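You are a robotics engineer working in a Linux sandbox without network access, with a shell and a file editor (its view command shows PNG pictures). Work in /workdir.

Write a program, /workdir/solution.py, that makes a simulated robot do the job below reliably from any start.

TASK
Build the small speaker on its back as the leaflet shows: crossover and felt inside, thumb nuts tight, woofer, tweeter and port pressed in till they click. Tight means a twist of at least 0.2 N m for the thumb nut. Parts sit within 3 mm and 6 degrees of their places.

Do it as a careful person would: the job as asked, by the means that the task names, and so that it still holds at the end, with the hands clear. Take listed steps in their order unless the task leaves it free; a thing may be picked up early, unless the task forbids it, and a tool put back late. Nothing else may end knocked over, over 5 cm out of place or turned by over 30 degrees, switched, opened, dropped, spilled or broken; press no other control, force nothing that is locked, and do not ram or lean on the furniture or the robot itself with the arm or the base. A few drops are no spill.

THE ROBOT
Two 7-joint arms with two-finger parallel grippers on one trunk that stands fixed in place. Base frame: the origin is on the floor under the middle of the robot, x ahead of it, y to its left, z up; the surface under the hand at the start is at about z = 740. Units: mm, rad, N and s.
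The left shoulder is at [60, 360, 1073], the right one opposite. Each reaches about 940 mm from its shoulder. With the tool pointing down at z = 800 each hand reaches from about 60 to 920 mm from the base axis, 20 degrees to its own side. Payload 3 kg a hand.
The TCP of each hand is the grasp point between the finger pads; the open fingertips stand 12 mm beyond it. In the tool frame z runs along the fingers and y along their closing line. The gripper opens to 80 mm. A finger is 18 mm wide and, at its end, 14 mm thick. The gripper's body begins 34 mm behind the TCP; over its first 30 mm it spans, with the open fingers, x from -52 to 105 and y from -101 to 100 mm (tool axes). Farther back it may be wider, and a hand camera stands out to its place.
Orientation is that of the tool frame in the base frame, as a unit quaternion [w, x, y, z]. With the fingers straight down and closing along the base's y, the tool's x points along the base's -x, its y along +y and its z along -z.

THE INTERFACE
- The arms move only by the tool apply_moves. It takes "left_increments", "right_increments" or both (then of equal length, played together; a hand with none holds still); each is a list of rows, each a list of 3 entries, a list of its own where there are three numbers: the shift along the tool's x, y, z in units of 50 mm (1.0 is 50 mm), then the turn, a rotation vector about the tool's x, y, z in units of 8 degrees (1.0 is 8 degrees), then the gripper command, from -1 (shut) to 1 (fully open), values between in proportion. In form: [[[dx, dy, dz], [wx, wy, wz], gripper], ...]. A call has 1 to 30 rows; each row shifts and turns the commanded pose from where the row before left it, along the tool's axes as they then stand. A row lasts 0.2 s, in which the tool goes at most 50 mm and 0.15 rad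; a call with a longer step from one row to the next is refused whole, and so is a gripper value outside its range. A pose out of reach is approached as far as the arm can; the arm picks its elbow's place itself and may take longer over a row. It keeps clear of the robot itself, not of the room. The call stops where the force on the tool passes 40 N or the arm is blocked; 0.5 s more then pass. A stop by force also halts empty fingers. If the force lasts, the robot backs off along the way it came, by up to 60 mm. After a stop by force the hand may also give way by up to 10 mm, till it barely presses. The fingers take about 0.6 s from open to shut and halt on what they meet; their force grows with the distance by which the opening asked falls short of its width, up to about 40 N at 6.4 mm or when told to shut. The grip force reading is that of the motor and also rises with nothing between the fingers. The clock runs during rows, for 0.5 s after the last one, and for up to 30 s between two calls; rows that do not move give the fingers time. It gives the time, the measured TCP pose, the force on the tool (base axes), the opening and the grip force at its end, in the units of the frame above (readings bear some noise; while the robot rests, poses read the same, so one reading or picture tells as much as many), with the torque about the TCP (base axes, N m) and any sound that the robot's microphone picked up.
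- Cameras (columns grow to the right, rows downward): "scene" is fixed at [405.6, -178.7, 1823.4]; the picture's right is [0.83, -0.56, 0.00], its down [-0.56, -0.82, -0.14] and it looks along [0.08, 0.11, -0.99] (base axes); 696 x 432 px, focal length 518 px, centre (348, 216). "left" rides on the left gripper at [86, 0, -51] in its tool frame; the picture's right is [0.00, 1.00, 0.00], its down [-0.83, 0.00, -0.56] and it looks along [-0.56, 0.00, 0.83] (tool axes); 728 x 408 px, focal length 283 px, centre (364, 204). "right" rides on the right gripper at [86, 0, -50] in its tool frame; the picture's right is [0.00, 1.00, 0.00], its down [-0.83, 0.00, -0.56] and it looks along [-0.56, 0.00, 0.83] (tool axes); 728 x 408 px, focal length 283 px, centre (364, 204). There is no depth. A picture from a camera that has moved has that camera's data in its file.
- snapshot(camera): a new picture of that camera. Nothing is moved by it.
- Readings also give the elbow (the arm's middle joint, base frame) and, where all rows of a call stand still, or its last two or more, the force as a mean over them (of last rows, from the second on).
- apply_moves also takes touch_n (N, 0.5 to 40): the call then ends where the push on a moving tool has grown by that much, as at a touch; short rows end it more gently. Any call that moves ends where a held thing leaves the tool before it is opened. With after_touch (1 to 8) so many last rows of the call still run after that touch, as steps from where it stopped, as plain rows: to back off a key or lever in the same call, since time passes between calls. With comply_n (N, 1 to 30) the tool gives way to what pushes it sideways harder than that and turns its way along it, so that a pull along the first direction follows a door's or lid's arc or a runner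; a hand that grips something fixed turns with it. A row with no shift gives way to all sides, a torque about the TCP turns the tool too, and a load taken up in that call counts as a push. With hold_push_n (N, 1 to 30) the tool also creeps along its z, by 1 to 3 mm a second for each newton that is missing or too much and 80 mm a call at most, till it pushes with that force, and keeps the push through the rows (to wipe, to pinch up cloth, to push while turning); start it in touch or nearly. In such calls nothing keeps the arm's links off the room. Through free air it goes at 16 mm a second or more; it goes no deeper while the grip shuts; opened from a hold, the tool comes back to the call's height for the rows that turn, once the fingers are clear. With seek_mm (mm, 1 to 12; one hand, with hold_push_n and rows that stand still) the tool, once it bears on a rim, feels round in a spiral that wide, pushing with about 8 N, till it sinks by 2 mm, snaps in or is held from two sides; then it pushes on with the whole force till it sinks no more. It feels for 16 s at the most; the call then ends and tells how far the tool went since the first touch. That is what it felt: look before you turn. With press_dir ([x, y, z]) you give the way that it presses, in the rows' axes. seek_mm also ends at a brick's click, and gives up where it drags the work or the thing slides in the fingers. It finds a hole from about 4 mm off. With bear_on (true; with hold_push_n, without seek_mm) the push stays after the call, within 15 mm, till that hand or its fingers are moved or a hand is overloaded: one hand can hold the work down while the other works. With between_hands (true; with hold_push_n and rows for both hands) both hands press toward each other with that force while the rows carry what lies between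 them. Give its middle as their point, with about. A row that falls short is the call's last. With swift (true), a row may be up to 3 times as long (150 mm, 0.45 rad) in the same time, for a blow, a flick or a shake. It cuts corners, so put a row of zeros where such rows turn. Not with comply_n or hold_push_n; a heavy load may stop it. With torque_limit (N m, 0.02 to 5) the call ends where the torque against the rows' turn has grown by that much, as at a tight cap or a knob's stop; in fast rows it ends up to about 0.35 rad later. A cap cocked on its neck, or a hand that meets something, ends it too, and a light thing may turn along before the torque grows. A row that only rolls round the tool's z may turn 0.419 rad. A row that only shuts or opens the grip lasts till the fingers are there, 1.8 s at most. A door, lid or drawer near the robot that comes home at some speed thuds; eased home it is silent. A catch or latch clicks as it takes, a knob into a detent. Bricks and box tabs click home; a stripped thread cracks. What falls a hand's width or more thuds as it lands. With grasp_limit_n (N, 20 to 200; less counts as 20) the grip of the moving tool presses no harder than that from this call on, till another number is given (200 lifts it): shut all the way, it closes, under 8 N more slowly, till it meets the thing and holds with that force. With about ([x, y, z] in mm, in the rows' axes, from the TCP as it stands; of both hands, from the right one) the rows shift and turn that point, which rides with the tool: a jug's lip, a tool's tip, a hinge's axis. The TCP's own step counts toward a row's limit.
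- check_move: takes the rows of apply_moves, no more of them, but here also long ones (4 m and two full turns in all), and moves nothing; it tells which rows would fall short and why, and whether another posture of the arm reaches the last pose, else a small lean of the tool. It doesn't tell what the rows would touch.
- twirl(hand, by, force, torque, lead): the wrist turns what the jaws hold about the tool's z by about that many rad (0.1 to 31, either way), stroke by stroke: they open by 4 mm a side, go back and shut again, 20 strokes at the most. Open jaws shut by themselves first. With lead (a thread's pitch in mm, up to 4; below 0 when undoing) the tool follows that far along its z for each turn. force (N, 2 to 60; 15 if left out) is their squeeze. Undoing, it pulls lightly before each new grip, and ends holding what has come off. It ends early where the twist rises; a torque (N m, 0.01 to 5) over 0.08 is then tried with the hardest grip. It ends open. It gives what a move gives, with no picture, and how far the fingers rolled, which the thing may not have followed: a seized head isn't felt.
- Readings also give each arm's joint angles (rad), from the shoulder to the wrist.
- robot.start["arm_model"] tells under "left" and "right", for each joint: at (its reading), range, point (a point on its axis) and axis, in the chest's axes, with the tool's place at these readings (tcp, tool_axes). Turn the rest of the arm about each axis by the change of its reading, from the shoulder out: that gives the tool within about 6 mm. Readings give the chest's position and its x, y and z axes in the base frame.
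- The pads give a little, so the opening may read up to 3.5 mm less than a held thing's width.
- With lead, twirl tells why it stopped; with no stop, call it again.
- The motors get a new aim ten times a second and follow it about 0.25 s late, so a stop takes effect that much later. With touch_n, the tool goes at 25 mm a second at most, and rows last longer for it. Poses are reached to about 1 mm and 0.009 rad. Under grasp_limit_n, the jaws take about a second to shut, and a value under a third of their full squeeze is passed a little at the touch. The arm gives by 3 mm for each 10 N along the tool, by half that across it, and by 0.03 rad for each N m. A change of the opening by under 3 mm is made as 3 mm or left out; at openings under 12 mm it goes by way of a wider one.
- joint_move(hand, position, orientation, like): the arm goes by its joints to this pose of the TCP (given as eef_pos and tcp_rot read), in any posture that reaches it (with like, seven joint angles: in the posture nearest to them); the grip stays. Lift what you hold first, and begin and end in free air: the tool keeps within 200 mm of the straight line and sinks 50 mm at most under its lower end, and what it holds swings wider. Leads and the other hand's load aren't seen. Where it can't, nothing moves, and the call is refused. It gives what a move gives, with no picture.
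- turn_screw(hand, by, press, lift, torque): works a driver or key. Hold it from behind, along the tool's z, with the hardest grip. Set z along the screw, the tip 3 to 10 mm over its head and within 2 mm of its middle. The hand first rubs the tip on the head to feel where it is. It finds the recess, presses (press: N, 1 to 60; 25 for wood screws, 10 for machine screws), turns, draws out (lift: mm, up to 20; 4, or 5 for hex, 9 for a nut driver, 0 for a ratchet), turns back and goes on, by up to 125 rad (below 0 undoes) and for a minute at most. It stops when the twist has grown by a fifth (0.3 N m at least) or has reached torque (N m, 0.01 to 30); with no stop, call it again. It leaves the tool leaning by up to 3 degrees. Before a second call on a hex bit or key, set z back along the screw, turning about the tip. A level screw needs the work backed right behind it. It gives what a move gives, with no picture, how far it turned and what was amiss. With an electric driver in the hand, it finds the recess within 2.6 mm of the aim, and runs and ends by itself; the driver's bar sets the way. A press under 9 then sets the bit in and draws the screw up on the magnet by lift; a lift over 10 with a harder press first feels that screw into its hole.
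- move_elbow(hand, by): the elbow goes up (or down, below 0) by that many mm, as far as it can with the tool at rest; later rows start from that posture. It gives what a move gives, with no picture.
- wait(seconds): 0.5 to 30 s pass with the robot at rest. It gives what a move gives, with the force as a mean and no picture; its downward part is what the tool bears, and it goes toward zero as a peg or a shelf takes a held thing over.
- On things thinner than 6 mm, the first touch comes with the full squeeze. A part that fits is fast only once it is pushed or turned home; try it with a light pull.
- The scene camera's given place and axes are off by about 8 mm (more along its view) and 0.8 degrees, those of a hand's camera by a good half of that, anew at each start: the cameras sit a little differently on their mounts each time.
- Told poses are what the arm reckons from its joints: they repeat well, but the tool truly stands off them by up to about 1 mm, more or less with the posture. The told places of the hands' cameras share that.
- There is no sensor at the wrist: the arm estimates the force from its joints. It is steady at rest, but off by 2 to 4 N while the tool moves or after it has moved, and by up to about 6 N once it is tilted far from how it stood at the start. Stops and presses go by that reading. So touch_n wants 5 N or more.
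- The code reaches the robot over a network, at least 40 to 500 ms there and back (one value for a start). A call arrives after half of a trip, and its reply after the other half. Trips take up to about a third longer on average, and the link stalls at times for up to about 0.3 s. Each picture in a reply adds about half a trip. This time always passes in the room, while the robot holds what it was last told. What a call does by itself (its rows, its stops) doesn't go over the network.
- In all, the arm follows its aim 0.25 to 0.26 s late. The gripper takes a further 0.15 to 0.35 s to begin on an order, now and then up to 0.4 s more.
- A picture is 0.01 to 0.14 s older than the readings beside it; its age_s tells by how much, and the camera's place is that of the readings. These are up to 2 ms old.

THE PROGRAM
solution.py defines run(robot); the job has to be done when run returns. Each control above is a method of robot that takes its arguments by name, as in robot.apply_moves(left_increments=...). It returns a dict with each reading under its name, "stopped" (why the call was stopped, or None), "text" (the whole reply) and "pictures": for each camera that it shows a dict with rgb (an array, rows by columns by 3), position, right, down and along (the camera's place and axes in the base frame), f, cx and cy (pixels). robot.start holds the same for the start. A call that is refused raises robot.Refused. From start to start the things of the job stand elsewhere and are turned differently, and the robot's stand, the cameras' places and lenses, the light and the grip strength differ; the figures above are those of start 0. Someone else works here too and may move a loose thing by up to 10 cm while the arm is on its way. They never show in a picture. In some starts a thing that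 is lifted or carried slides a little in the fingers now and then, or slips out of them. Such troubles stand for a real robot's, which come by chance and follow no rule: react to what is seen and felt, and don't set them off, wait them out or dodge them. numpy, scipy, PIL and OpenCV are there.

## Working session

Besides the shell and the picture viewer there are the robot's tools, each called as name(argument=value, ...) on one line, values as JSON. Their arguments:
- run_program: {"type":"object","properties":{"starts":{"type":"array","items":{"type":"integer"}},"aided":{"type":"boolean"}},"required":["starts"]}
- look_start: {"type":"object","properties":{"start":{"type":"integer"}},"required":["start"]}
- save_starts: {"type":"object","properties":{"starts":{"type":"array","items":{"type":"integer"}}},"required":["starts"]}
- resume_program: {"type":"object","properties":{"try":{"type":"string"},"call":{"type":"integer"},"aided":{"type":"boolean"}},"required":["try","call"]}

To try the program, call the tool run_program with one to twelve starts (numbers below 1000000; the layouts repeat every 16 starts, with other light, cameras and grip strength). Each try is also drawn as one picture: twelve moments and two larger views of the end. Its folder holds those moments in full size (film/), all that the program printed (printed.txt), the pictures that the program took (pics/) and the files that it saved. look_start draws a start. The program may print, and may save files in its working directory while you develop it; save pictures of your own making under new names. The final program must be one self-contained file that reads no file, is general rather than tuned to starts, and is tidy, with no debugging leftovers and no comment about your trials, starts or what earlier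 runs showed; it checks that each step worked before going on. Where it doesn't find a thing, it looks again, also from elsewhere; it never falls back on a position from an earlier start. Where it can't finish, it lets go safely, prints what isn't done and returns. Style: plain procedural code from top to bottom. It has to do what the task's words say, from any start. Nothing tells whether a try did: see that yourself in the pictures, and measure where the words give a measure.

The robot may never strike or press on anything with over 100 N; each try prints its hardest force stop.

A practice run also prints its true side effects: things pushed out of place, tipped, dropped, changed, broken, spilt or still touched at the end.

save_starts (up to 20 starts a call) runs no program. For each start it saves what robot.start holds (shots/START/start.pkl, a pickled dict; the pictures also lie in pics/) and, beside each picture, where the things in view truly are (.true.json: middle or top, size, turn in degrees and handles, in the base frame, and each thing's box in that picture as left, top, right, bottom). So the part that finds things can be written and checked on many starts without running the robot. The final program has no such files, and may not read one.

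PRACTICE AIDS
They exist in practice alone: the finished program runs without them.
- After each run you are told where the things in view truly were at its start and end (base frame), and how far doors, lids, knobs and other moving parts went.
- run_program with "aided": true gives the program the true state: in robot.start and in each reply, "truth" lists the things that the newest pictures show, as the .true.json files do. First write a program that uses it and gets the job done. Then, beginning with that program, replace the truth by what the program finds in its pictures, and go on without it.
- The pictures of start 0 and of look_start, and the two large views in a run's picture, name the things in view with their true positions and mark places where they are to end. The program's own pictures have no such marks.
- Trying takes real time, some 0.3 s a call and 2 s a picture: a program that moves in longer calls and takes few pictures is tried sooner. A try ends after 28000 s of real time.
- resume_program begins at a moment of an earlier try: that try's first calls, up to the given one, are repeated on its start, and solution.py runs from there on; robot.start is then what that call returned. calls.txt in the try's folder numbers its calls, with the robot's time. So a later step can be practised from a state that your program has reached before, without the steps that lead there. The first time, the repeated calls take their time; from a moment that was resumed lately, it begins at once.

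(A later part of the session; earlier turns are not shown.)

```bash
cd /workdir && cat build.sh && wc -l a_base.py b_see.py c_plan.py d_work.py && cat a_base.py && cat e14.py
```

```text
#!/bin/bash
# ./build.sh [extra.py] -> dev build ; ./build.sh final -> stripped
if [ "$1" = final ]; then cat a_base.py b_see.py c_plan.py d_work.py | grep -v '#dev$' > solution.py
else cat a_base.py b_see.py c_plan.py d_work.py z_dev.py $1 > solution.py; fi
python -m pyflakes solution.py 2>/dev/null || python -m py_compile solution.py; wc -l solution.py
  399 a_base.py
  366 b_see.py
  257 c_plan.py
  631 d_work.py
 1653 total
"""Builds the small speaker: crossover, felt, baffle, four thumb nuts, port, woofer and tweeter.

A pose is [x, y, z, yaw, lean along x, lean along y], in mm and degrees. For a hand it gives the TCP, with the
fingers straight down at no lean. For a thing it gives the middle of its foot, standing upright at no lean.
"""
from itertools import permutations

import cv2
import numpy as np
from scipy.optimize import least_squares
from scipy.spatial.transform import Rotation as Rot
import pickle  #dev
np.set_printoptions(precision=1, suppress=True, linewidth=200)  #dev

TABLE = 740.0
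DOWN = np.diag([-1.0, 1.0, -1.0])
SHOULDER = {'left': np.array([60.0, 360, 1073]), 'right': np.array([60.0, -360, 1073])}
PARK = {'left': [430, 380, 1050], 'right': [570, -370, 1030]}
CAM_AT = {'left': np.array([86.1, 0.1, -49.8]), 'right': np.array([86.1, -0.2, -50.8])}
CAM_AXES = Rot.from_euler('zy', [90, -34.12], degrees=True).as_matrix()

STATE = {}    # the robot, its last reply, the part in hand and the y of the wall
AT = {}       # each hand's commanded pose
GAP = {}      # each hand's commanded opening
MOUNT = {}    # how each hand camera sits on its mount
TONE = {}     # each hand camera's black level and colour of the table
THINGS = []   # the speaker and all that is loose: name, pose x, and whether that pose is in doubt
FITTED = []   # names of the parts that are in the speaker
TURNED = {}   # how far the nut on each stud has been turned


# ---------------------------------------------------------------- shapes
# A shape is (x, y, half length in x, half length in y, corner radius); a solid adds its foot and top.

def disc(radius, x=0, y=0):
    return x, y, 0, 0, radius


BOX = (0, 0, 62, 98, 0)
STUDS = [(47, 83), (-47, -83), (-47, 83), (47, -83)]
SOLIDS = {
    'nut': [disc(12.3) + (4, 14), disc(7) + (0, 4)],
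    'port': [disc(15.5) + (28, 36), disc(10) + (0, 28)],
    'tweeter': [disc(21) + (16, 24), disc(14) + (0, 16)],
    'woofer': [disc(29) + (30, 38), disc(19.5) + (0, 30)],
    'crossover': [(0, 0, 35, 22, 0, 0, 1.6), disc(12) + (1.6, 28), (0, 17, 12, 3, 0, 1.6, 7), (0, -17, 12, 3, 0, 1.6, 7)],
    'felt': [(0, 0, 25, 30, 3, 0, 26)],
    'baffle': [BOX + (0, 9)],
    'cabinet': [BOX + (0, 12), (0, 104, 25, 6, 0, 20, 55)] + [(x, 0, 4, 98, 0, 0, 78) for x in (58, -58)]
    + [(0, y, 62, 4, 0, 0, 78) for y in (94, -94)] + [(*s, 6, 6, 0, 0, 78) for s in STUDS] + [disc(4, *s) + (78, 100) for s in STUDS],
    'speaker': [BOX + (0, 87), (0, 104, 25, 6, 0, 20, 55)] + [disc(12.3, *s) + (87, 101) for s in STUDS],
    'rest': [(0, -21, 50, 61, 0, 0, 22)],
    'rack': [(0, 0, 95, 125, 0, 0, 22), (0, 33, 60, 62, 18, 22, 75), (0, 33, 0, 62, 22, 75, 119)],
    'leaflet': [(0, 123 + z * 0.113, 210, 123 - z * 0.464, 0, z - 3, z) for z in range(3, 265, 3)],
}

# Edges that show in a picture: shape, height, and the side of the shape on which they show.
ALL, NEAR, FAR = 0, 1, -1
HOLES = {'woofer': disc(24.4, 0, -44), 'port': disc(11.6, 0, 12.2), 'tweeter': disc(16.5, 0, 58)}
FLANGES = {'woofer': disc(28.5, 0, -44), 'port': disc(15.3, 0, 12.2), 'tweeter': disc(20.8, 0, 58)}
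EDGES = {
    'crossover': [((0, 0, 35, 22, 0), 1.6, FAR), ((0, 0, 35, 22, 0), 0.5, NEAR), (disc(12.3), 27.4, ALL),
                  (disc(2.2, 27), 1, ALL), (disc(2.2, -27), 1, ALL)],
    'felt': [((0, 0, 27.2, 32.2, 0), 24.6, FAR), ((0, 0, 27.2, 32.2, 0), 1.2, NEAR)],
    'baffle': [(BOX, 9, FAR), (BOX, 0, NEAR)],
    'cabinet': [(BOX, 77.6, ALL), (BOX, 2.4, NEAR), ((0, 0, 54, 90, 0), 77.6, ALL),
                (disc(4.5, 27, 46), 16, NEAR), (disc(4.5, -27, 46), 16, NEAR)],
}
WIRED_EDGES = EDGES['cabinet'][:3] + [((0, 46, 35, 22, 0), 17, ALL), (disc(12.3, 0, 46), 43.4, ALL)]
SUNK_FELT_EDGES = [((0, 0, 27.2, 32.2, 0), 25, ALL)]

# Radius and height of the rims of the round parts, from foot to top, and their tilt when they lie on their side.
PROFILES = {'nut': [(2.7, 0), (6.6, 0), (7, 4), (12.2, 4), (12.2, 14), (2.8, 14)],
            'port': [(9.4, 0), (10.6, 28), (15.3, 28), (15.3, 35.6), (12.5, 36)],
            'tweeter': [(14.4, 0), (15.6, 16), (20.9, 16), (20.6, 23.5), (8, 21.2)],
            'woofer': [(18.8, 0), (23.6, 30), (28.8, 30), (28, 38), (24, 38), (19.5, 36.3), (7.6, 31.3)]}
LYING = {'nut': 90, 'port': 79, 'tweeter': 68, 'woofer': 72}

# Colours that tell a thing: tint, height, shape, band of distances from the shape's edge, weight.
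LOOKS = {
    'nut': [('yellow', 14, disc(12), -7, 0, 0.7), ('yellow', 2, disc(10), -5, 0, 0.3), ('yellow', 10, disc(12), 5, 13, -1)],
    'port': [('red', 36, disc(15), -5, 0, 0.7), ('red', 10, disc(8), -9, 0, 0.3), ('red', 30, disc(15), 6, 16, -1)],
    'tweeter': [('grey', 22, disc(20), -8, 0, 1), ('grey', 20, disc(21), 6, 16, -1)],
    'woofer': [('yellow', 38, disc(28), -4, 0, 0.5), ('yellow', 33, disc(18), -10, 0, 0.6),
               ('yellow', 38, disc(22), -2, 1, -0.1), ('yellow', 34, disc(29), 6, 16, -1)],
    'upturned woofer': [('yellow', 8, disc(29), -5, 0, 1), ('yellow', 8, disc(29), 6, 16, -1), ('yellow', 38, disc(17), -99, 0, -0.5)],
    'crossover': [('green', 1, (0, 0, 35, 22, 0), -8, 0, 1.5), ('green', 1, (0, 0, 35, 22, 0), 3, 11, -1)],
    'felt': [('white', z, (0, 0, 28, 33, 0), *band) for z in (0, 26) for band in ((-12, 0, 0.7), (3, 13, -0.7))],
    'baffle': [('grey', 9, BOX, -14, 0, 1), ('grey', 9, BOX, 4, 16, -0.6),
               ('grey', 4, disc(18, 0, -44), -99, 0, -0.2), ('grey', 9, disc(25, 0, -44), 1, 9, 0.1),
               ('grey', 4, disc(11, 0, 58), -99, 0, -0.1), ('grey', 9, disc(17, 0, 58), 1, 9, 0.1)],
    'cabinet': [('brown', z, BOX, *band) for z in (2, 78) for band in ((-12, 0, 0.8), (3, 15, -0.7))]
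    + [('white', 16, disc(5, x, y), -9, 0, y / 400) for x in (27, -27) for y in (46, -46)],
    'rack': [('brown', 10, (0, 0, 95, 125, 0), -12, 0, 1.6), ('brown', 10, (0, 0, 95, 125, 0), 6, 20, -1.6)],
    'leaflet': [('white', 8, (0, 5, 206, 3, 0), -9, 0, 0.6), ('white', 0, (0, -12, 206, 8, 0), -9, 0, -0.6)]
    + [('white', z, (s * x, z * 0.577, 6, 6, 0), -9, 0, w) for z in (10, 60, 110) for s in (1, -1) for x, w in ((203, 0.1), (217, -0.1))],
}
BRIGHT = ('nut', 'port', 'woofer')

# The turn after which a thing looks the same again; round things are not listed.
PERIOD = {'crossover': 180, 'felt': 180, 'baffle': 360, 'cabinet': 360}

# Grips: height of the TCP over the foot for fitting, height of the gripped waist, opening, width held.
GRIPS = {'crossover': (30, 22, 45, 23.4), 'felt': (28, 15, 76, 55.0), 'baffle': (6, 6, 78, 60.6), 'nut': (14.5, 10, 45, 23.3),
         'port': (42, 32, 50, 29.1), 'woofer': (44, 34, 78, 56.4), 'tweeter': (30, 20, 62, 40.5)}

# Where each part's foot ends, in the cabinet's frame.
SEATS = {'crossover': (0, 46, 16), 'felt': (0, -44, 12), 'baffle': (0, 0, 78),
         'port': (0, 12.2, 59), 'woofer': (0, -44, 57), 'tweeter': (0, 58, 71)}

THREAD = 2115   # how far a nut surely turns before it seats


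# ---------------------------------------------------------------- geometry

def turn(vector):
    return Rot.from_rotvec(np.radians(vector)).as_matrix()


def wrap(angle, period=360):
    return (angle + period / 2) % period - period / 2


def ramp(value, zero, one):
    return np.clip((value - zero) / (one - zero), 0, 1)


def unit(vectors):
    return vectors / (np.linalg.norm(vectors, axis=-1, keepdims=True) + 1e-9)


def pose(position, yaw=0.0):
    return np.r_[position, yaw, 0, 0].astype(float)


def at_height(q, z):
    return np.r_[q[:2], z, q[3:]]


def nudged(q, ahead, aside):
    return q + pose(turn([0, 0, q[3]]) @ [ahead, aside, 0])


def tilt(q):
    return np.hypot(q[..., 4], q[..., 5])


def attitude(q):
    return turn(q[..., [5, 4, 3]] * [1, -1, 0]) @ turn(q[..., 3:4] * [0, 0, 1])


def axes(q):
    return attitude(q) @ DOWN


def as_pose(position, rotation, near):
    """The pose with this attitude whose yaw lies within half a turn of near."""
    up = rotation[..., 2]
    lean = -unit(up[..., :2]) * np.degrees(np.arctan2(np.hypot(up[..., :1], up[..., 1:2]), up[..., 2:]))
    upright = turn(lean[..., [1, 0, 0]] * [-1, 1, 0]) @ rotation
    yaw = near + wrap(np.degrees(np.arctan2(upright[..., 1, 0], upright[..., 0, 0])) - near)
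    return np.concatenate([position, yaw[..., None], lean], -1)


def place(x, points):
    return np.asarray(points, float) @ attitude(x).T + x[:3]


def carried(q, before, after):
    """The pose q, taken along by something that moves from before to after."""
    spin = attitude(after) @ attitude(before).T
    position = after[..., :3] + (spin @ (q[..., :3, None] - before[:3, None]))[..., 0]
    return as_pose(position, spin @ attitude(q), q[..., 3] + after[..., 3] - before[3])


def apart(a, b):
    return np.linalg.norm(a[..., :2] - b[..., :2], axis=-1)


def grid(x0, x1, y0, y1, z, step):
    return np.stack(np.meshgrid(np.arange(x0, x1, step), np.arange(y0, y1, step), [z], indexing='ij'), -1)[:, :, 0]


def contour(shape, z, step=3.0):
    """Points on the sides of a rectangle or a circle, and their outward normals."""
    x, y, hx, hy, r = shape
    if hx:
        points, normals = [], []
        for n, out, along in (((1, 0), hx, hy), ((-1, 0), hx, hy), ((0, 1), hy, hx), ((0, -1), hy, hx)):
            t = np.linspace(1.5 - along, along - 1.5, int(np.clip(2 * along / step, 2, 24)))
            points.append(np.multiply(n, out + r) + np.outer(t, (-n[1], n[0])))
            normals.append([n] * len(t))
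        points, normals = np.vstack(points), np.vstack(normals)
    else:
        a = np.linspace(0, 2 * np.pi, int(np.clip(9 * r / step, 12, 48)), endpoint=False)
        normals = np.c_[np.cos(a), np.sin(a)]
        points = normals * r
    return np.c_[points + [x, y], np.full(len(points), z)], np.c_[normals, np.zeros(len(points))]


def rim(shape, z):
    """The corners of a polygon round a shape."""
    x, y, hx, hy, r = shape
    a = np.radians(np.arange(7.5, 360, 15))
    return np.c_[x + np.sign(np.cos(a)) * hx + r * np.cos(a), y + np.sign(np.sin(a)) * hy + r * np.sin(a), np.full(24, z)]


def corners(name, x):
    return place(x, np.vstack([rim(s[:5], z) for s in SOLIDS[name] for z in s[5:]]))


def footprint(name, x):
    """The outline of each of a thing's solids seen from above, at the height of its top."""
    for s in SOLIDS[name]:
        points = place(x, np.vstack([rim(s[:5], z) for z in s[5:]]))
        hull = cv2.convexHull(points[:, :2].astype(np.float32))[:, 0]
        yield np.c_[hull, np.full(len(hull), points[:, 2].max())]


def hand_points(gap):
    """Points on the fingers and on the body of a hand, in the tool's frame."""
    fingers = [((0, s * (gap + thick) / 2, 9, thick / 2, 0), z) for s in (1, -1) for thick, z in ((15, 12), (17, 2), (21, -8), (26, -20))]
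    palm = [((0, 0, half, 100, 0), z) for half, z in ((15, -34), (18, -44), (21, -58), (26, -80))]
    camera = [((-40, 0, 13, 17, 0), -45), ((-40, 0, 13, 17, 0), -70), ((66, 0, 37, 17, 0), -44), ((73, 0, 45, 17, 0), -64), ((73, 0, 45, 17, 0), -88)]
    wrist = [(disc(48), z) for z in (-105, -135, -170, -205)]
    return [np.vstack([contour(shape, z, step)[0] for shape, z in part]) for part, step in ((fingers, 6), (palm + camera + wrist, 12))]


def outside(shape, points):
    """Level distance of points from a shape's edge, negative within it."""
    x, y, hx, hy, r = shape
    a, b = abs(points[..., 0] - x) - hx, abs(points[..., 1] - y) - hy
    return np.hypot(np.maximum(a, 0), np.maximum(b, 0)) + np.minimum(np.maximum(a, b), 0) - r


def cheapest(cost, low, high, count):
    """The row of numbers within bounds that costs least, by a random search that closes in."""
    dice = np.random.default_rng(0)
    choices = dice.uniform(low, high, (count, len(low)))
    for spread in 0.1, 0.07, 0.05, 0.03, 0.02, 0.01, 0.01:
        leaders = choices[np.argsort(cost(choices))[:20]]
        followers = np.repeat(leaders, 15, 0) + dice.normal(0, spread, (300, len(low))) * np.subtract(high, low)
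        choices = np.vstack([leaders, np.clip(followers, low, high)])
    return leaders[0]


# ---------------------------------------------------------------- moving

def other(hand):
    return 'left' if hand == 'right' else 'right'


def reading(hand, what):
    return STATE['reply'][f'{hand}_{what}']


def measured(hand):
    tool = Rot.from_quat(np.roll(reading(hand, 'tcp_rot'), -1)).as_matrix()
    return as_pose(np.array(reading(hand, 'eef_pos')), tool @ DOWN, AT[hand][3] if hand in AT else 0)


def play(hand, rows, **options):
    """Runs rows of (shift, turn) in mm and degrees; returns why they stopped, or None."""
    rows = [[[float(v) / 50 for v in shift], [float(v) / 8 for v in spin], GAP[hand] / 40 - 1] for shift, spin in rows]
    for i in range(0, len(rows), 30):
        STATE['reply'] = STATE['robot'].apply_moves(**{hand + '_increments': rows[i:i + 30]}, **options)
        trace(hand, len(rows), options)  #dev
        sounds = ' '.join(line for line in STATE['reply']['text'].split('\n') if line.startswith('heard'))
        STATE['clicked'] |= 'snap' in sounds or 'click' in sounds
        if STATE['reply']['stopped']:
            break
    return STATE['reply']['stopped']


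def arrive(hand, q, stopped):
    """Notes where the hand is after a move to q; returns why it didn't get there, or None."""
    off = np.linalg.norm(measured(hand)[:3] - q[:3]) > 4
    AT[hand] = measured(hand) if stopped or off else np.array(q, float)
    return stopped or ('out of reach' if off and 'out of reach' in STATE['reply']['text'] else None)


def go(hand, *path, step=40.0, back_off=True, **options):
    """Moves straight through the given poses; returns why it stopped, or None. An arm that is blocked backs off."""
    poses = [AT[hand]]
    for q in path:
        d = q - poses[-1]
        n = max(1, int(np.ceil(max(np.linalg.norm(d[:3]) / step, (abs(d[3]) + tilt(d)) / 8))))
        poses += list(np.linspace(poses[-1], q, n + 1)[1:])
    rows = [(axes(a).T @ (b - a)[:3], np.degrees(Rot.from_matrix(axes(a).T @ axes(b)).as_rotvec())) for a, b in zip(poses, poses[1:])]
    stopped = arrive(hand, poses[-1], play(hand, rows, **options))
    if back_off and 'blocked' in (stopped or ''):
        reached = np.linalg.norm(poses - AT[hand], axis=1).argmin()
        go(hand, poses[max(reached - 4, 0)], back_off=False)
    return stopped


def need(condition, trouble):
    if not condition:
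        raise RuntimeError(trouble)


def move(hand, *path, **options):
    """A move that has to get through."""
    stopped = go(hand, *path, **options)
    need(not stopped, f'a move of the {hand} hand ended early: {stopped}')


def wrist(q):
    return q[..., :3] - 207 * axes(q)[..., 2]


def bearing(hand, point):
    return np.degrees(np.arctan2(point[..., 1] - SHOULDER[hand][1], point[..., 0] - SHOULDER[hand][0]))


def shoulder_aim(hand, q):
    """The first joint's angle at which the elbow stands over the arm."""
    return np.radians(bearing(hand, wrist(q))) * (1 if hand == 'right' else -1)


def wall_room(q):
    """How much nearer to the wall the hand may go."""
    side = q[..., 1] + (axes(q)[..., 1, :] @ np.vstack(hand_points(80)).T).min(-1)
    return np.minimum(side - 10, wrist(q)[..., 1] - 100) - STATE['wall']


def along_wall(start, path):
    """The path, bent outward where the turning hand would swing into the wall."""
    way = np.vstack([np.linspace(a, b, 7)[1:] for a, b in zip([start, *path], path)])
    short = np.maximum(-wall_room(way[:-1]), 0)
    way[:-1, 1] += short
    return way if short.any() else path


def travel(hand, *path):
    """Moves through free air, then brings the elbow back over the arm: it wanders aside, toward the wall."""
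    stopped = go(hand, *along_wall(AT[hand], path))
    q, joints = path[-1], np.array(reading(hand, 'joint angles'))
    need(not stopped or stopped == 'out of reach' and min(q[2], AT[hand][2]) > 990, f'the {hand} hand did not get through: {stopped}')
    if stopped or abs(joints[0] - shoulder_aim(hand, q)) > 0.2:
        joints[:3] = shoulder_aim(hand, q), joints[1] * np.cos(joints[2]), 0
        try:
            STATE['reply'] = STATE['robot'].joint_move(hand=hand, position=q[:3].tolist(), like=joints.tolist(),
                                                       orientation=np.roll(Rot.from_matrix(axes(q)).as_quat(), 1).tolist())
            trace(hand, 0, 'joint')  #dev
            need(not arrive(hand, q, STATE['reply']['stopped']), f'the {hand} elbow met something')
        except STATE['robot'].Refused as reason:
            note('   REFUSED', joints, reason)  #dev
            need(not stopped, f'the {hand} hand did not get through: {reason}')


def roll(hand, yaw, rate, **options):
    n = max(1, int(np.ceil(abs(yaw - AT[hand][3]) / rate)))
    rows = [((0, 0, 0), (0, 0, (AT[hand][3] - yaw) / n))] * n
    return arrive(hand, np.r_[AT[hand][:3], yaw, AT[hand][4:]], play(hand, rows, **options))


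def stay(hand, rows=1, **options):
    return play(hand, [((0, 0, 0), (0, 0, 0))] * rows, **options)


def grip(hand, gap):
    GAP[hand] = gap
    arrive(hand, AT[hand], stay(hand))
    return reading(hand, 'grip_width')


def lower(hand, z, slack=3, touch=9, step=5):
    """Goes down gently to z or to a touch; returns whether it came within slack of z.
    The force reading drifts, so a touch higher up counts only when it comes twice at one height."""
    last = np.inf
    while True:
        stopped = go(hand, at_height(AT[hand], z), step=step, touch_n=touch)
        reached = measured(hand)[2]
        if reached < z + slack or reached > last - 3 or stopped and 'as was asked' not in stopped:
            return reached < z + slack
        last = AT[hand][2] = reached
        move(hand, at_height(AT[hand], reached + 4))


def descend(hand, z, slack=3):
    """A gentle way down that has to get through. Later moves count from where the hand has truly settled."""
    need(lower(hand, z, slack), f"the {hand} hand did not get down: {STATE['reply']['stopped']}")
    AT[hand][:3] = measured(hand)[:3]


def rise(hand):
    """Goes straight up to where the hand and its load pass over everything but the leaflets."""
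    z = 900 + 1.5 * tilt(AT[hand])
    if AT[hand][2] < z:
        move(hand, at_height(AT[hand], z), step=20)


def park(hand):
    rise(hand)
    if np.linalg.norm(AT[hand] - pose(PARK[hand])) > 20:
        travel(hand, at_height(AT[hand], max(AT[hand][2], 1000)), pose(PARK[hand]))



def run(robot):
    STATE.update(robot=robot, reply=robot.start, held=None, clicked=False, wall=-550.)
    for hand in SHOULDER:
        AT[hand], GAP[hand] = measured(hand), 62
    def show(t): print(t, measured('right'), 'elbow', reading('right', 'elbow'), 'joints', reading('right', 'joint angles'), 'aim %.2f' % shoulder_aim('right', AT['right']), STATE['reply']['stopped'])
    show('start')
    rise('right'); show('risen')
    try:
        park('right'); show('parked')
    except RuntimeError as e:
        print(e); show('blocked')
```

```bash
cd /workdir && cat b_see.py
```

```text
# ---------------------------------------------------------------- cameras

def project(view, points):
    q = (points - view['p']) @ view['R']
    return q[..., :2] / np.maximum(q[..., 2:], 1.0) * view['f'] + view['c']


def sample(image, uv):
    flat = np.asarray(uv, np.float32).reshape(-1, 2)
    rows = np.zeros((-(-len(flat) // 1024) * 1024, 2), np.float32)
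    rows[:len(flat)] = flat
    out = cv2.remap(image, rows.reshape(-1, 1024, 2), None, cv2.INTER_LINEAR, borderMode=cv2.BORDER_REPLICATE)
    return out.reshape((-1,) + image.shape[2:])[:len(flat)].reshape(uv.shape[:-1] + image.shape[2:])


def smoothed(pictures):
    """The mean of some pictures, and for each pixel the faintest step that is more than grain or shading."""
    image = cv2.GaussianBlur(np.mean([p['rgb'] for p in pictures], 0, np.float32), (0, 0), 0.8)
    grain = np.percentile(np.linalg.norm(np.diff(image[::4], axis=1), axis=2), 30)
    light = cv2.blur(image.mean(2), (5, 5))
    return dict(image=image, faint=3.75 * grain + 0.03 * (light - light.min()) + 0.1)


def edge_normals(view, points, tangents):
    uv = project(view, points)
    along = unit(project(view, points + 0.1 * tangents) - uv)
    return uv, along, along[..., ::-1] * [-1, 1]


def nearest_edges(view, points, tangents, span):
    """The strongest edge within span pixels across each model point: its place, normal and weight."""
    uv, along, across = edge_normals(view, points, tangents)
    s = np.arange(-span - 1, span + 1.01, 0.25)
    line = uv[:, None] + across[:, None] * s[:, None]
    profile = sum(sample(view['image'], line + k * along[:, None]) for k in range(-2, 3)) / 5
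    slope = np.linalg.norm(profile[:, 6:] - profile[:, :-6], axis=2)
    i = slope[:, 1:-1].argmax(1) + 1
    a, b, c = (slope[np.arange(len(uv)), i + k] for k in (-1, 0, 1))
    offset = s[i + 3] + np.clip((a - c) / np.minimum(a - 2 * b + c, -1e-6), -1, 1) / 8
    strength = b / sample(view['faint'], uv)
    return uv + across * offset[:, None], across, ((b >= a) & (b >= c) & (strength > 1)) * np.minimum(strength / 3.5, 1)


def mounted(hand, mount, picture):
    """A hand camera in its tool's frame."""
    skew = turn(mount[3:])
    return dict(p=skew @ (CAM_AT[hand] + mount[:3]), R=skew @ CAM_AXES, f=picture['f'],
                c=np.array([picture['cx'], picture['cy']]) - 0.5)


def calibrate(hand, pictures):
    """Finds how the camera sits on its mount from the edges of the wide open fingertips."""
    mean = smoothed(pictures)
    sides = [((8.13, 2, 10.4), (8.13, 8.5, 10.4), 6), ((8.13, 9.45, 10.4), (8.13, 9.56, -5.35), 9),
             ((8.13, 7.95, -5.35), (-8.13, 7.9, -5.35), 8), ((-8.13, 8, -5.35), (-8.13, 2, -5.35), 6)]
    points = np.vstack([a + np.outer(np.linspace(0.15, 0.85, n), np.subtract(b, a)) for a, b, n in sides]) + [0.6, 40, -0.5]
    tangents = np.vstack([[np.subtract(b, a) / 10] * n for a, b, n in sides])
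    points, tangents = np.vstack([points, points * [1, -1, 1]]), np.vstack([tangents, tangents * [-1, 1, -1]])
    view = mounted(hand, np.zeros(6), pictures[0])
    light = np.log(cv2.GaussianBlur(mean['image'].mean(2), (0, 0), 1) + 10)
    slope = np.dstack([cv2.Sobel(light, -1, 1, 0), cv2.Sobel(light, -1, 0, 1)])
    steps = np.arange(-15, 15.1, 0.75)
    shifts = np.stack(np.meshgrid(steps, steps, steps), -1).reshape(-1, 1, 3)
    contrast = (sample(slope, project(view, points - shifts)) * edge_normals(view, points, tangents)[2]).sum(2)
    mount = np.r_[shifts[np.clip(contrast, -1, 1).mean(1).argmin(), 0], 0, 0, 0]
    for span in (3, 2, 1.5):
        uv, across, weight = nearest_edges(dict(mounted(hand, mount, pictures[0]), **mean), points, tangents, span)
        mount = least_squares(
            lambda m: np.r_[((project(mounted(hand, m, pictures[0]), points) - uv) * across).sum(1) * weight, m[3:] * 1.5],
            mount, loss='cauchy', f_scale=0.5).x
    MOUNT[hand] = mount


def hide(view, points):
    """Marks the part of the picture that these points enclose as not to be used."""
    points = points[(points - view['p']) @ view['R'][:, 2] > 5]
    if len(points):
        cv2.fillConvexPoly(view['open'], cv2.convexHull(project(view, points).round().astype(np.int32)), 0)


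def masked(views, things):
    """Copies of the views with these things marked as not to be used."""
    views = [dict(view, open=view['open'].copy()) for view in views]
    for view in views:
        for thing in things:
            hide(view, corners(thing['name'], thing['x']))
    return views


def as_view(hand, picture, gap):
    """A picture with its camera's true place, the tool's pose, and the fingers masked out."""
    told = Rot.from_matrix(np.array([picture['right'], picture['down'], picture['along']]).T).as_matrix()
    tool = told @ CAM_AXES.T
    tcp = np.array(picture['position']) - tool @ CAM_AT[hand]
    view = dict(mounted(hand, MOUNT[hand], picture), tcp=tcp, tool=tool, **smoothed([picture]))
    view['open'] = np.pad(np.ones(np.subtract(view['image'].shape[:2], 8), np.float32), 4)
    for side in (1, -1):
        for section in (((-1, 12), (16, 12), (16, -7), (-1, -7)), ((6, -5), (18, -5), (30, -28), (17, -28))):
            hide(view, np.array([[x, side * (gap / 2 + y), z] for x in (-12, 12) for y, z in section]))
    view.update(p=tcp + tool @ view['p'], R=tool @ view['R'])
    return view


def log_colours(image, black):
    return np.log(np.maximum(image - black, 0) + 8).astype(np.float32)


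def learn_tone(hand, views):
    black = 0.85 * np.percentile([v['image'][::2, ::2] for v in views], 0.2, axis=(0, 1, 2))
    top = grid(350, 800, -430, 150, TABLE, 10)
    seen = np.vstack([sample(v['image'], project(v, top))[sample(v['open'], project(v, top)) > 0.99] for v in views])
    seen = log_colours(seen, black)
    TONE[hand] = black, np.median(seen - seen[:, 1:2], 0) + np.median(seen[:, 1])


def add_tints(hand, view):
    """Adds a map for each tint, judged against the colour of the table."""
    colour = log_colours(view['image'], TONE[hand][0]) - TONE[hand][1]
    r, b, light = colour[..., 0] - colour[..., 1], colour[..., 2] - colour[..., 1], colour.mean(2)
    view.update(light=light,
                yellow=ramp(-b - np.maximum(r, 0), 0.2, 0.35) * ramp(r, -0.3, -0.15),
                red=ramp(r, 0.45, 0.65),
                green=ramp(-r - b, 0.15, 0.4) * ramp(-r, 0.3, 0.5),
                grey=ramp(b - r, 0.25, 0.4) * ramp(light, 0.15, -0.1) * ramp(r, -0.6, -0.45),
                white=ramp(b - r, 0.13, 0.23) * ramp(light, -0.4, -0.1) * ramp(b - r, 0.55, 0.45),
                brown=ramp(r + 0.55 * b, 0.05, 0.13) * ramp(r, 0.65, 0.45))
    return view


def snap(hand):
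    reply = STATE['robot'].snapshot(camera=hand)
    keep(hand, reply)  #dev
    return reply['pictures'][hand]


def look(hand):
    return add_tints(hand, as_view(hand, snap(hand), reading(hand, 'grip_width')))


# ---------------------------------------------------------------- finding things

def evidence(views, tint, points):
    """How much of a tint the views show at these points."""
    total = sum(sample(np.dstack([v[tint] * v['open'], v['open']]), project(v, points)) for v in views)
    return total[..., 0] / (total[..., 1] + 0.05)


def search(name, views, area, foot, yaws, step=2.0):
    """The pose in the area (x0, x1, y0, y1) at which the colours match the thing best, and a score near 1 for a match."""
    size = max(np.hypot(abs(s[0]) + s[2], abs(s[1]) + s[3]) + s[4] + far for _, _, s, _, far, _ in LOOKS[name])
    n = int(size / step) + 1
    border = n * step
    field = grid(area[0] - border, area[1] + border, area[2] - border, area[3] + border, foot, step)
    patch = grid(-border, border + 0.1, -border, border + 0.1, 0, step)
    maps = {(tint, z): evidence(views, tint, field + [0, 0, z]) for tint, z in {layer[:2] for layer in LOOKS[name]}}
    best = (None, -np.inf)
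    for yaw in yaws:
        local, kernels = patch @ turn([0, 0, yaw]), dict.fromkeys(maps, 0)
        for tint, z, shape, near, far, weight in LOOKS[name]:
            d = outside(shape, local)
            band = ramp(d, near - step / 2, near + step / 2) * ramp(d, far + step / 2, far - step / 2)
            kernels[tint, z] = kernels[tint, z] + weight * band / band.sum()
        score = sum(cv2.matchTemplate(maps[k], kernels[k].astype(np.float32), cv2.TM_CCORR) for k in maps)
        if score.max() > best[1]:
            i, j = np.unravel_index(score.argmax(), score.shape)
            best = pose(field[i + n, j + n], yaw), score.max()
    return best


def find_wall(views):
    """The y of the wall on the right, by the dark seam between it and the table."""
    points = grid(420, 900, -770, -500, TABLE, 2)
    light = evidence(views, 'light', points)
    seam = np.median(np.minimum(light[:, :-12], light[:, 12:]) - light[:, 6:-6], 0)
    DEBUG[:] = [seam]  #dev
    return points[0, 6 + seam.argmax(), 1]


def around(x, within):
    return x[0] - within, x[0] + within + 0.1, x[1] - within, x[1] + within + 0.1


def round_outline(name, x, view):
    """Points on the rims and flanks of a round part that face a view, in the part's frame, and their tangents."""
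    profile = np.array(PROFILES[name])
    eye = (view['p'] - x[:3]) @ attitude(x)
    points, normals = map(np.vstack, zip(*[contour(disc(r), z) for r, z in profile]))
    wall = np.vstack([np.linspace(a, b, int(max(b[1] - a[1], 0) / 2) + 2)[1:-1] for a, b in zip(profile, profile[1:])])
    flank = wall @ [unit(np.cross([0, 0, 1], eye)), [0, 0, 1]]
    points = np.vstack([points, flank, flank * [-1, -1, 1]])
    tangents = np.vstack([np.cross([0, 0, 1], normals), np.tile([0, 0, 1], (2 * len(wall), 1))])
    section = np.vstack([profile, profile[::-1] * [-1, 1]]) * 5 + [0, 10]
    solid = cv2.erode(cv2.fillPoly(np.zeros((250, 250), np.float32), [np.int32(section)], 1), np.ones((5, 5)))
    sight = points[:, None] + unit(eye - points)[:, None] * np.arange(1, 60.0)[:, None]
    shows = sample(solid, np.dstack([np.hypot(sight[..., 0], sight[..., 1]), sight[..., 2]]) * 5 + [0, 10]).max(1) < 0.5
    return points[shows], tangents[shows]


def outline(name, x, view):
    """Points on a thing's edges that face a view, in the thing's frame, and their tangents."""
    if name not in EDGES:
        return round_outline(name, x, view)
    edges = EDGES[name]
    if name == 'cabinet' and 'crossover' in FITTED:
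        edges = WIRED_EDGES
    elif name == 'felt' and in_cabinet(x):
        edges = SUNK_FELT_EDGES
    for driver in HOLES if name == 'baffle' else []:
        ring, far_height = (FLANGES[driver], 16.6) if driver in FITTED else (HOLES[driver], 0)
        edges = edges + [(ring, 9, NEAR), (ring, far_height, FAR)]
    eye = (view['p'] - x[:3]) @ attitude(x)
    found = []
    for shape, z, side in edges:
        points, normals = contour(shape, z)
        ray = unit(eye - points)
        shows = side * (ray * normals).sum(1) >= 0
        sight = points[:, None] + ray[:, None] * np.arange(2, 110, 2.0)[:, None]
        for s in SOLIDS[name] if name != 'baffle' else []:
            shows &= ~((outside(s[:5], sight) < -0.8) & (sight[..., 2] > s[5] + 0.8) & (sight[..., 2] < s[6] - 0.8)).any(1)
        found.append(np.c_[points, np.cross([0, 0, 1], normals)][shows])
    return np.hsplit(np.vstack(found), 2)


def visible_outline(name, x, view):
    """The part of the outline that lies in the picture and isn't masked."""
    points, tangents = outline(name, x, view)
    shows = sample(view['open'], project(view, place(x, points))) > 0.99
    return points[shows], tangents[shows]


def fit(name, views, guess, spans=(5, 3, 2), loose=False):
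    """Refines a thing's pose on its edges, with loose also its height and lean; returns it and the share of edges that match."""
    x = np.array(guess, float)
    free = np.eye(6)[[True, True, loose, name in PERIOD, loose, loose]]
    for span in spans:
        seen = []
        for view in views:
            points, tangents = visible_outline(name, x, view)
            if len(points) >= 12:
                seen.append((view, points, *nearest_edges(view, place(x, points), tangents @ attitude(x).T, span)))
        if not seen:
            return x, 0.0
        weight = np.hstack([edges[-1] for edges in seen])

        def miss(y):
            return np.hstack([((project(view, place(y, points)) - uv) * across).sum(1) for view, points, uv, across, _ in seen])

        x = x + least_squares(lambda d: np.r_[miss(x + d @ free) * weight, d * 0.1], np.zeros(len(free)), loss='cauchy', f_scale=span / 4).x @ free
    return x, np.mean((abs(miss(x)) < 1.2) & (weight > 0.3))


def find(name, view, guess, within=24, least=0.5):
    """The pose of a thing that should be about at guess, or None if its edges and colours score under least.
    The less clear its colours are, the better its edges have to match elsewhere to show that it has moved."""
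    yaws = guess[3] + np.arange(-30, 31, 3) if name in PERIOD else [guess[3]]
    rough, score = search(name, [view], around(guess, within), guess[2], yaws)
    nearby = [nudged(guess, 7 * np.cos(a), 7 * np.sin(a)) for a in np.radians(range(0, 360, 45)) if name in PERIOD]
    fits = [fit(name, [view], start, (8, 5, 3, 2)) for start in (guess, np.r_[rough[:4], guess[4:]], *nearby)]
    support = np.array([match * len(visible_outline(name, x, view)[0]) for x, match in fits])
    support[1:] *= min(0.86, 0.3 + score)
    x, match = fits[support.argmax()]
    note('find', name, x[:4], 'from guess', (x - guess)[:4], 'score %.2f match %.2f' % (score, match), 'err', off_truth(name, x))  #dev
    return x if match > 0.33 and match + score / 2 > least and apart(x, guess) < within - 2 else None


def flat_pose(name, views, guess):
    """The pose of a flat part that may lie at any height and somewhat aslant, and the share of edges that match."""
    yaws = np.arange(0, PERIOD[name], 6)
    levels = [search(name, views, around(guess, 45), foot, yaws, 3) for foot in np.arange(TABLE, TABLE + 101, 11)]
    starts = [x + [0, 0, 0, 0, *lean] for x, _ in sorted(levels, key=lambda level: -level[1])[:3]
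              for lean in ((0, 0), (13, 0), (-13, 0), (0, 13), (0, -13))]
    return max((fit(name, views, x, (10, 6, 3, 2), loose=True) for x in starts), key=lambda result: result[1])


def green_miss(views, poses):
    """A cost for poses of the crossover: the less, the more green its board covers and the less of anything else."""
    board = grid(-32.5, 35, -20, 22, 1, 5).reshape(-1, 3)
    frames = attitude(poses).transpose(0, 2, 1)
    lowest = poses[:, 2] + (corners('crossover', np.zeros(6))[:96:3] @ frames)[..., 2].min(1) - TABLE
    total = np.maximum(-2 - lowest, 0) / 30 + np.maximum(lowest - 3, 0) / 300
    for view in views:
        sight = view['p'] - poses[:, :3]
        area = (unit(sight) * frames[:, 2]).sum(1, keepdims=True) * 200 ** 2 / (sight ** 2).sum(1, keepdims=True)
        green = sample(view['green'] - (1 - view['green']) * view['open'], project(view, poses[:, None, :3] + board @ frames))
        total -= (green * np.where(outside(disc(13), board) < 0, -area, abs(area))).mean(1)
    return total


def crossover_pose(views, guess):
    """The pose of the crossover, which may have toppled over an edge of its board or onto its coil, or None."""
    def toppled(choices):
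        ahead, tip, across = np.radians(choices[..., 3:4]), choices[..., 4:5], choices[..., 5:]
        return np.concatenate([choices[..., :3], choices[..., 3:4] + across, tip * np.cos(ahead), tip * np.sin(ahead)], -1)

    lows = [np.r_[guess[:2] - 40, TABLE + 10, ahead, 90, across - 20] for ahead in range(0, 360, 90) for across in (0, 90)]
    starts = [toppled(cheapest(lambda c: green_miss(views, toppled(c)), low, low + [80, 80, 50, 90, 90, 40], 3000)) for low in lows]
    flat, match = flat_pose('crossover', views, guess)
    options = np.array([flat] + [fit('crossover', views, x, (6, 4, 3, 2), loose=True)[0] for x in starts if match < 0.52 or tilt(x) > 125])
    DEBUG[:] = green_miss(views, options), options  #dev
    costs = green_miss(views, options) + 0.15 * (tilt(options) > 50)
    best = costs.argmin() if costs.min() < 0 else 0
    x = options[best]
    if tilt(x) < 165:
        return x if costs[best] < 0.5 else None
    long_side = attitude(x)[:, 0]
    heading = np.degrees(np.arctan2(long_side[1], long_side[0]))
    return toppled(np.r_[x[:3], wrap(heading, 90), 179, heading - wrap(heading, 90)])


def edge_directions(view, centre):
    """For the pixels round a centre, cosine and sine of twice the angle across their edge, near 1 in size on a clear one."""
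    colour = np.log(view['image'] + 15)
    u, v = cv2.Sobel(colour, -1, 1, 0) / 8, cv2.Sobel(colour, -1, 0, 1) / 8
    strongest = cv2.dilate((u * u + v * v).sum(2), np.ones((3, 3))) + 0.001
    field = np.dstack([(u * u - v * v).sum(2), 2 * (u * v).sum(2)]) * (view['open'] / strongest)[..., None]
    return sample(field, centre + np.dstack(np.meshgrid(np.arange(-140, 141), np.arange(-140, 141))))


def round_pose(name, views, guess):
    """The pose of a round part that may lie any way up, by trying its outline in many attitudes, and a score near 1 for a match."""
    middle = np.array([0, 0, SOLIDS[name][0][6] / 2])
    shifts = np.stack([grid(-40, 41, -40, 41, z, 1.5) for z in range(-21, 22, 3)]).reshape(-1, 3)
    centres = [project(view, guess[:3] + middle).round() for view in views]
    fields = [edge_directions(view, centre) for view, centre in zip(views, centres)]
    results = []
    for tip, handicap in (0, 0), (35, 0.04), (LYING[name], 0), (135, 0.04), (180, 0):
        options = []
        for a in np.radians(range(0, 360, 12) if tip % 180 else [0]):
            x = np.r_[guess[:3], 0, tip * np.cos(a), tip * np.sin(a)]
            x[:3] += np.r_[(guess[:3] - place(x, middle))[:2], guess[2] - corners(name, x)[:, 2].min()]
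            lowest = guess[2] + shifts[:, 2] - TABLE
            score = -10 * (lowest < -4) - 0.03 * (lowest > 4) - handicap
            for view, field, centre in zip(views, fields, centres):
                points, tangents = round_outline(name, x, view)
                uv, _, across = edge_normals(view, place(x, points), tangents @ attitude(x).T)
                column, row = np.round(uv - project(view, place(x, middle)) + 70).astype(int).clip(0, 140).T
                template = np.zeros((141, 141, 2), np.float32)
                np.add.at(template, (row, column), np.c_[across[:, 0] ** 2 - across[:, 1] ** 2, 2 * across[:, 0] * across[:, 1]])
                match = cv2.dilate(cv2.matchTemplate(field, template, cv2.TM_CCORR), np.ones((5, 5))) - 0.3 * len(uv)
                score = score + sample(match, project(view, place(x, middle) + shifts) - centre + 70) / (25 * middle[2])
            options.append((score.max(), x + pose(shifts[score.argmax()])))
        score, x = max(options, key=lambda option: option[0])
        x, match = fit(name, views, x, (4, 3, 2), loose=True)
        results.append((x, score + match))
    DEBUG[:] = results  #dev
    return max(results, key=lambda result: result[1])


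def swivel(before, after, x, stud):
    """How far the speaker at x has turned clockwise about a stud between two views."""
    pivot = pose(place(x, (*stud, 87)))
    walls, normals = map(np.vstack, zip(*[contour(BOX, z, 1.5) for z in np.arange(0, 86, 1.5)]))
    facing = (unit((after['p'] - x[:3]) @ attitude(x) - walls) * normals).sum(1) > 0.15
    points = place(x, np.vstack([grid(-66, 66, -102, 102, 87, 1.5).reshape(-1, 3), walls[facing]]))
    points = points[abs(apart(points, pivot) - 70) < 40] - pivot[:3]
    before, after = masked([before, after], [dict(name='nut', x=pose(place(x, (*s, 87)))) for s in STUDS])

    def seen(view, angle):
        uv = project(view, place(pose(pivot[:3], -angle), points))
        return np.where(sample(view['open'], uv) > 0.99, np.log(sample(view['image'], uv).mean(1) + 10), np.nan)

    angles = np.arange(-4, 10, 0.5)
    changes = seen(before, 0) - np.array([seen(after, angle) for angle in angles])
    return angles[np.nanmean(abs(changes - np.nanmedian(changes, 1, keepdims=True)), 1).argmin()]
```

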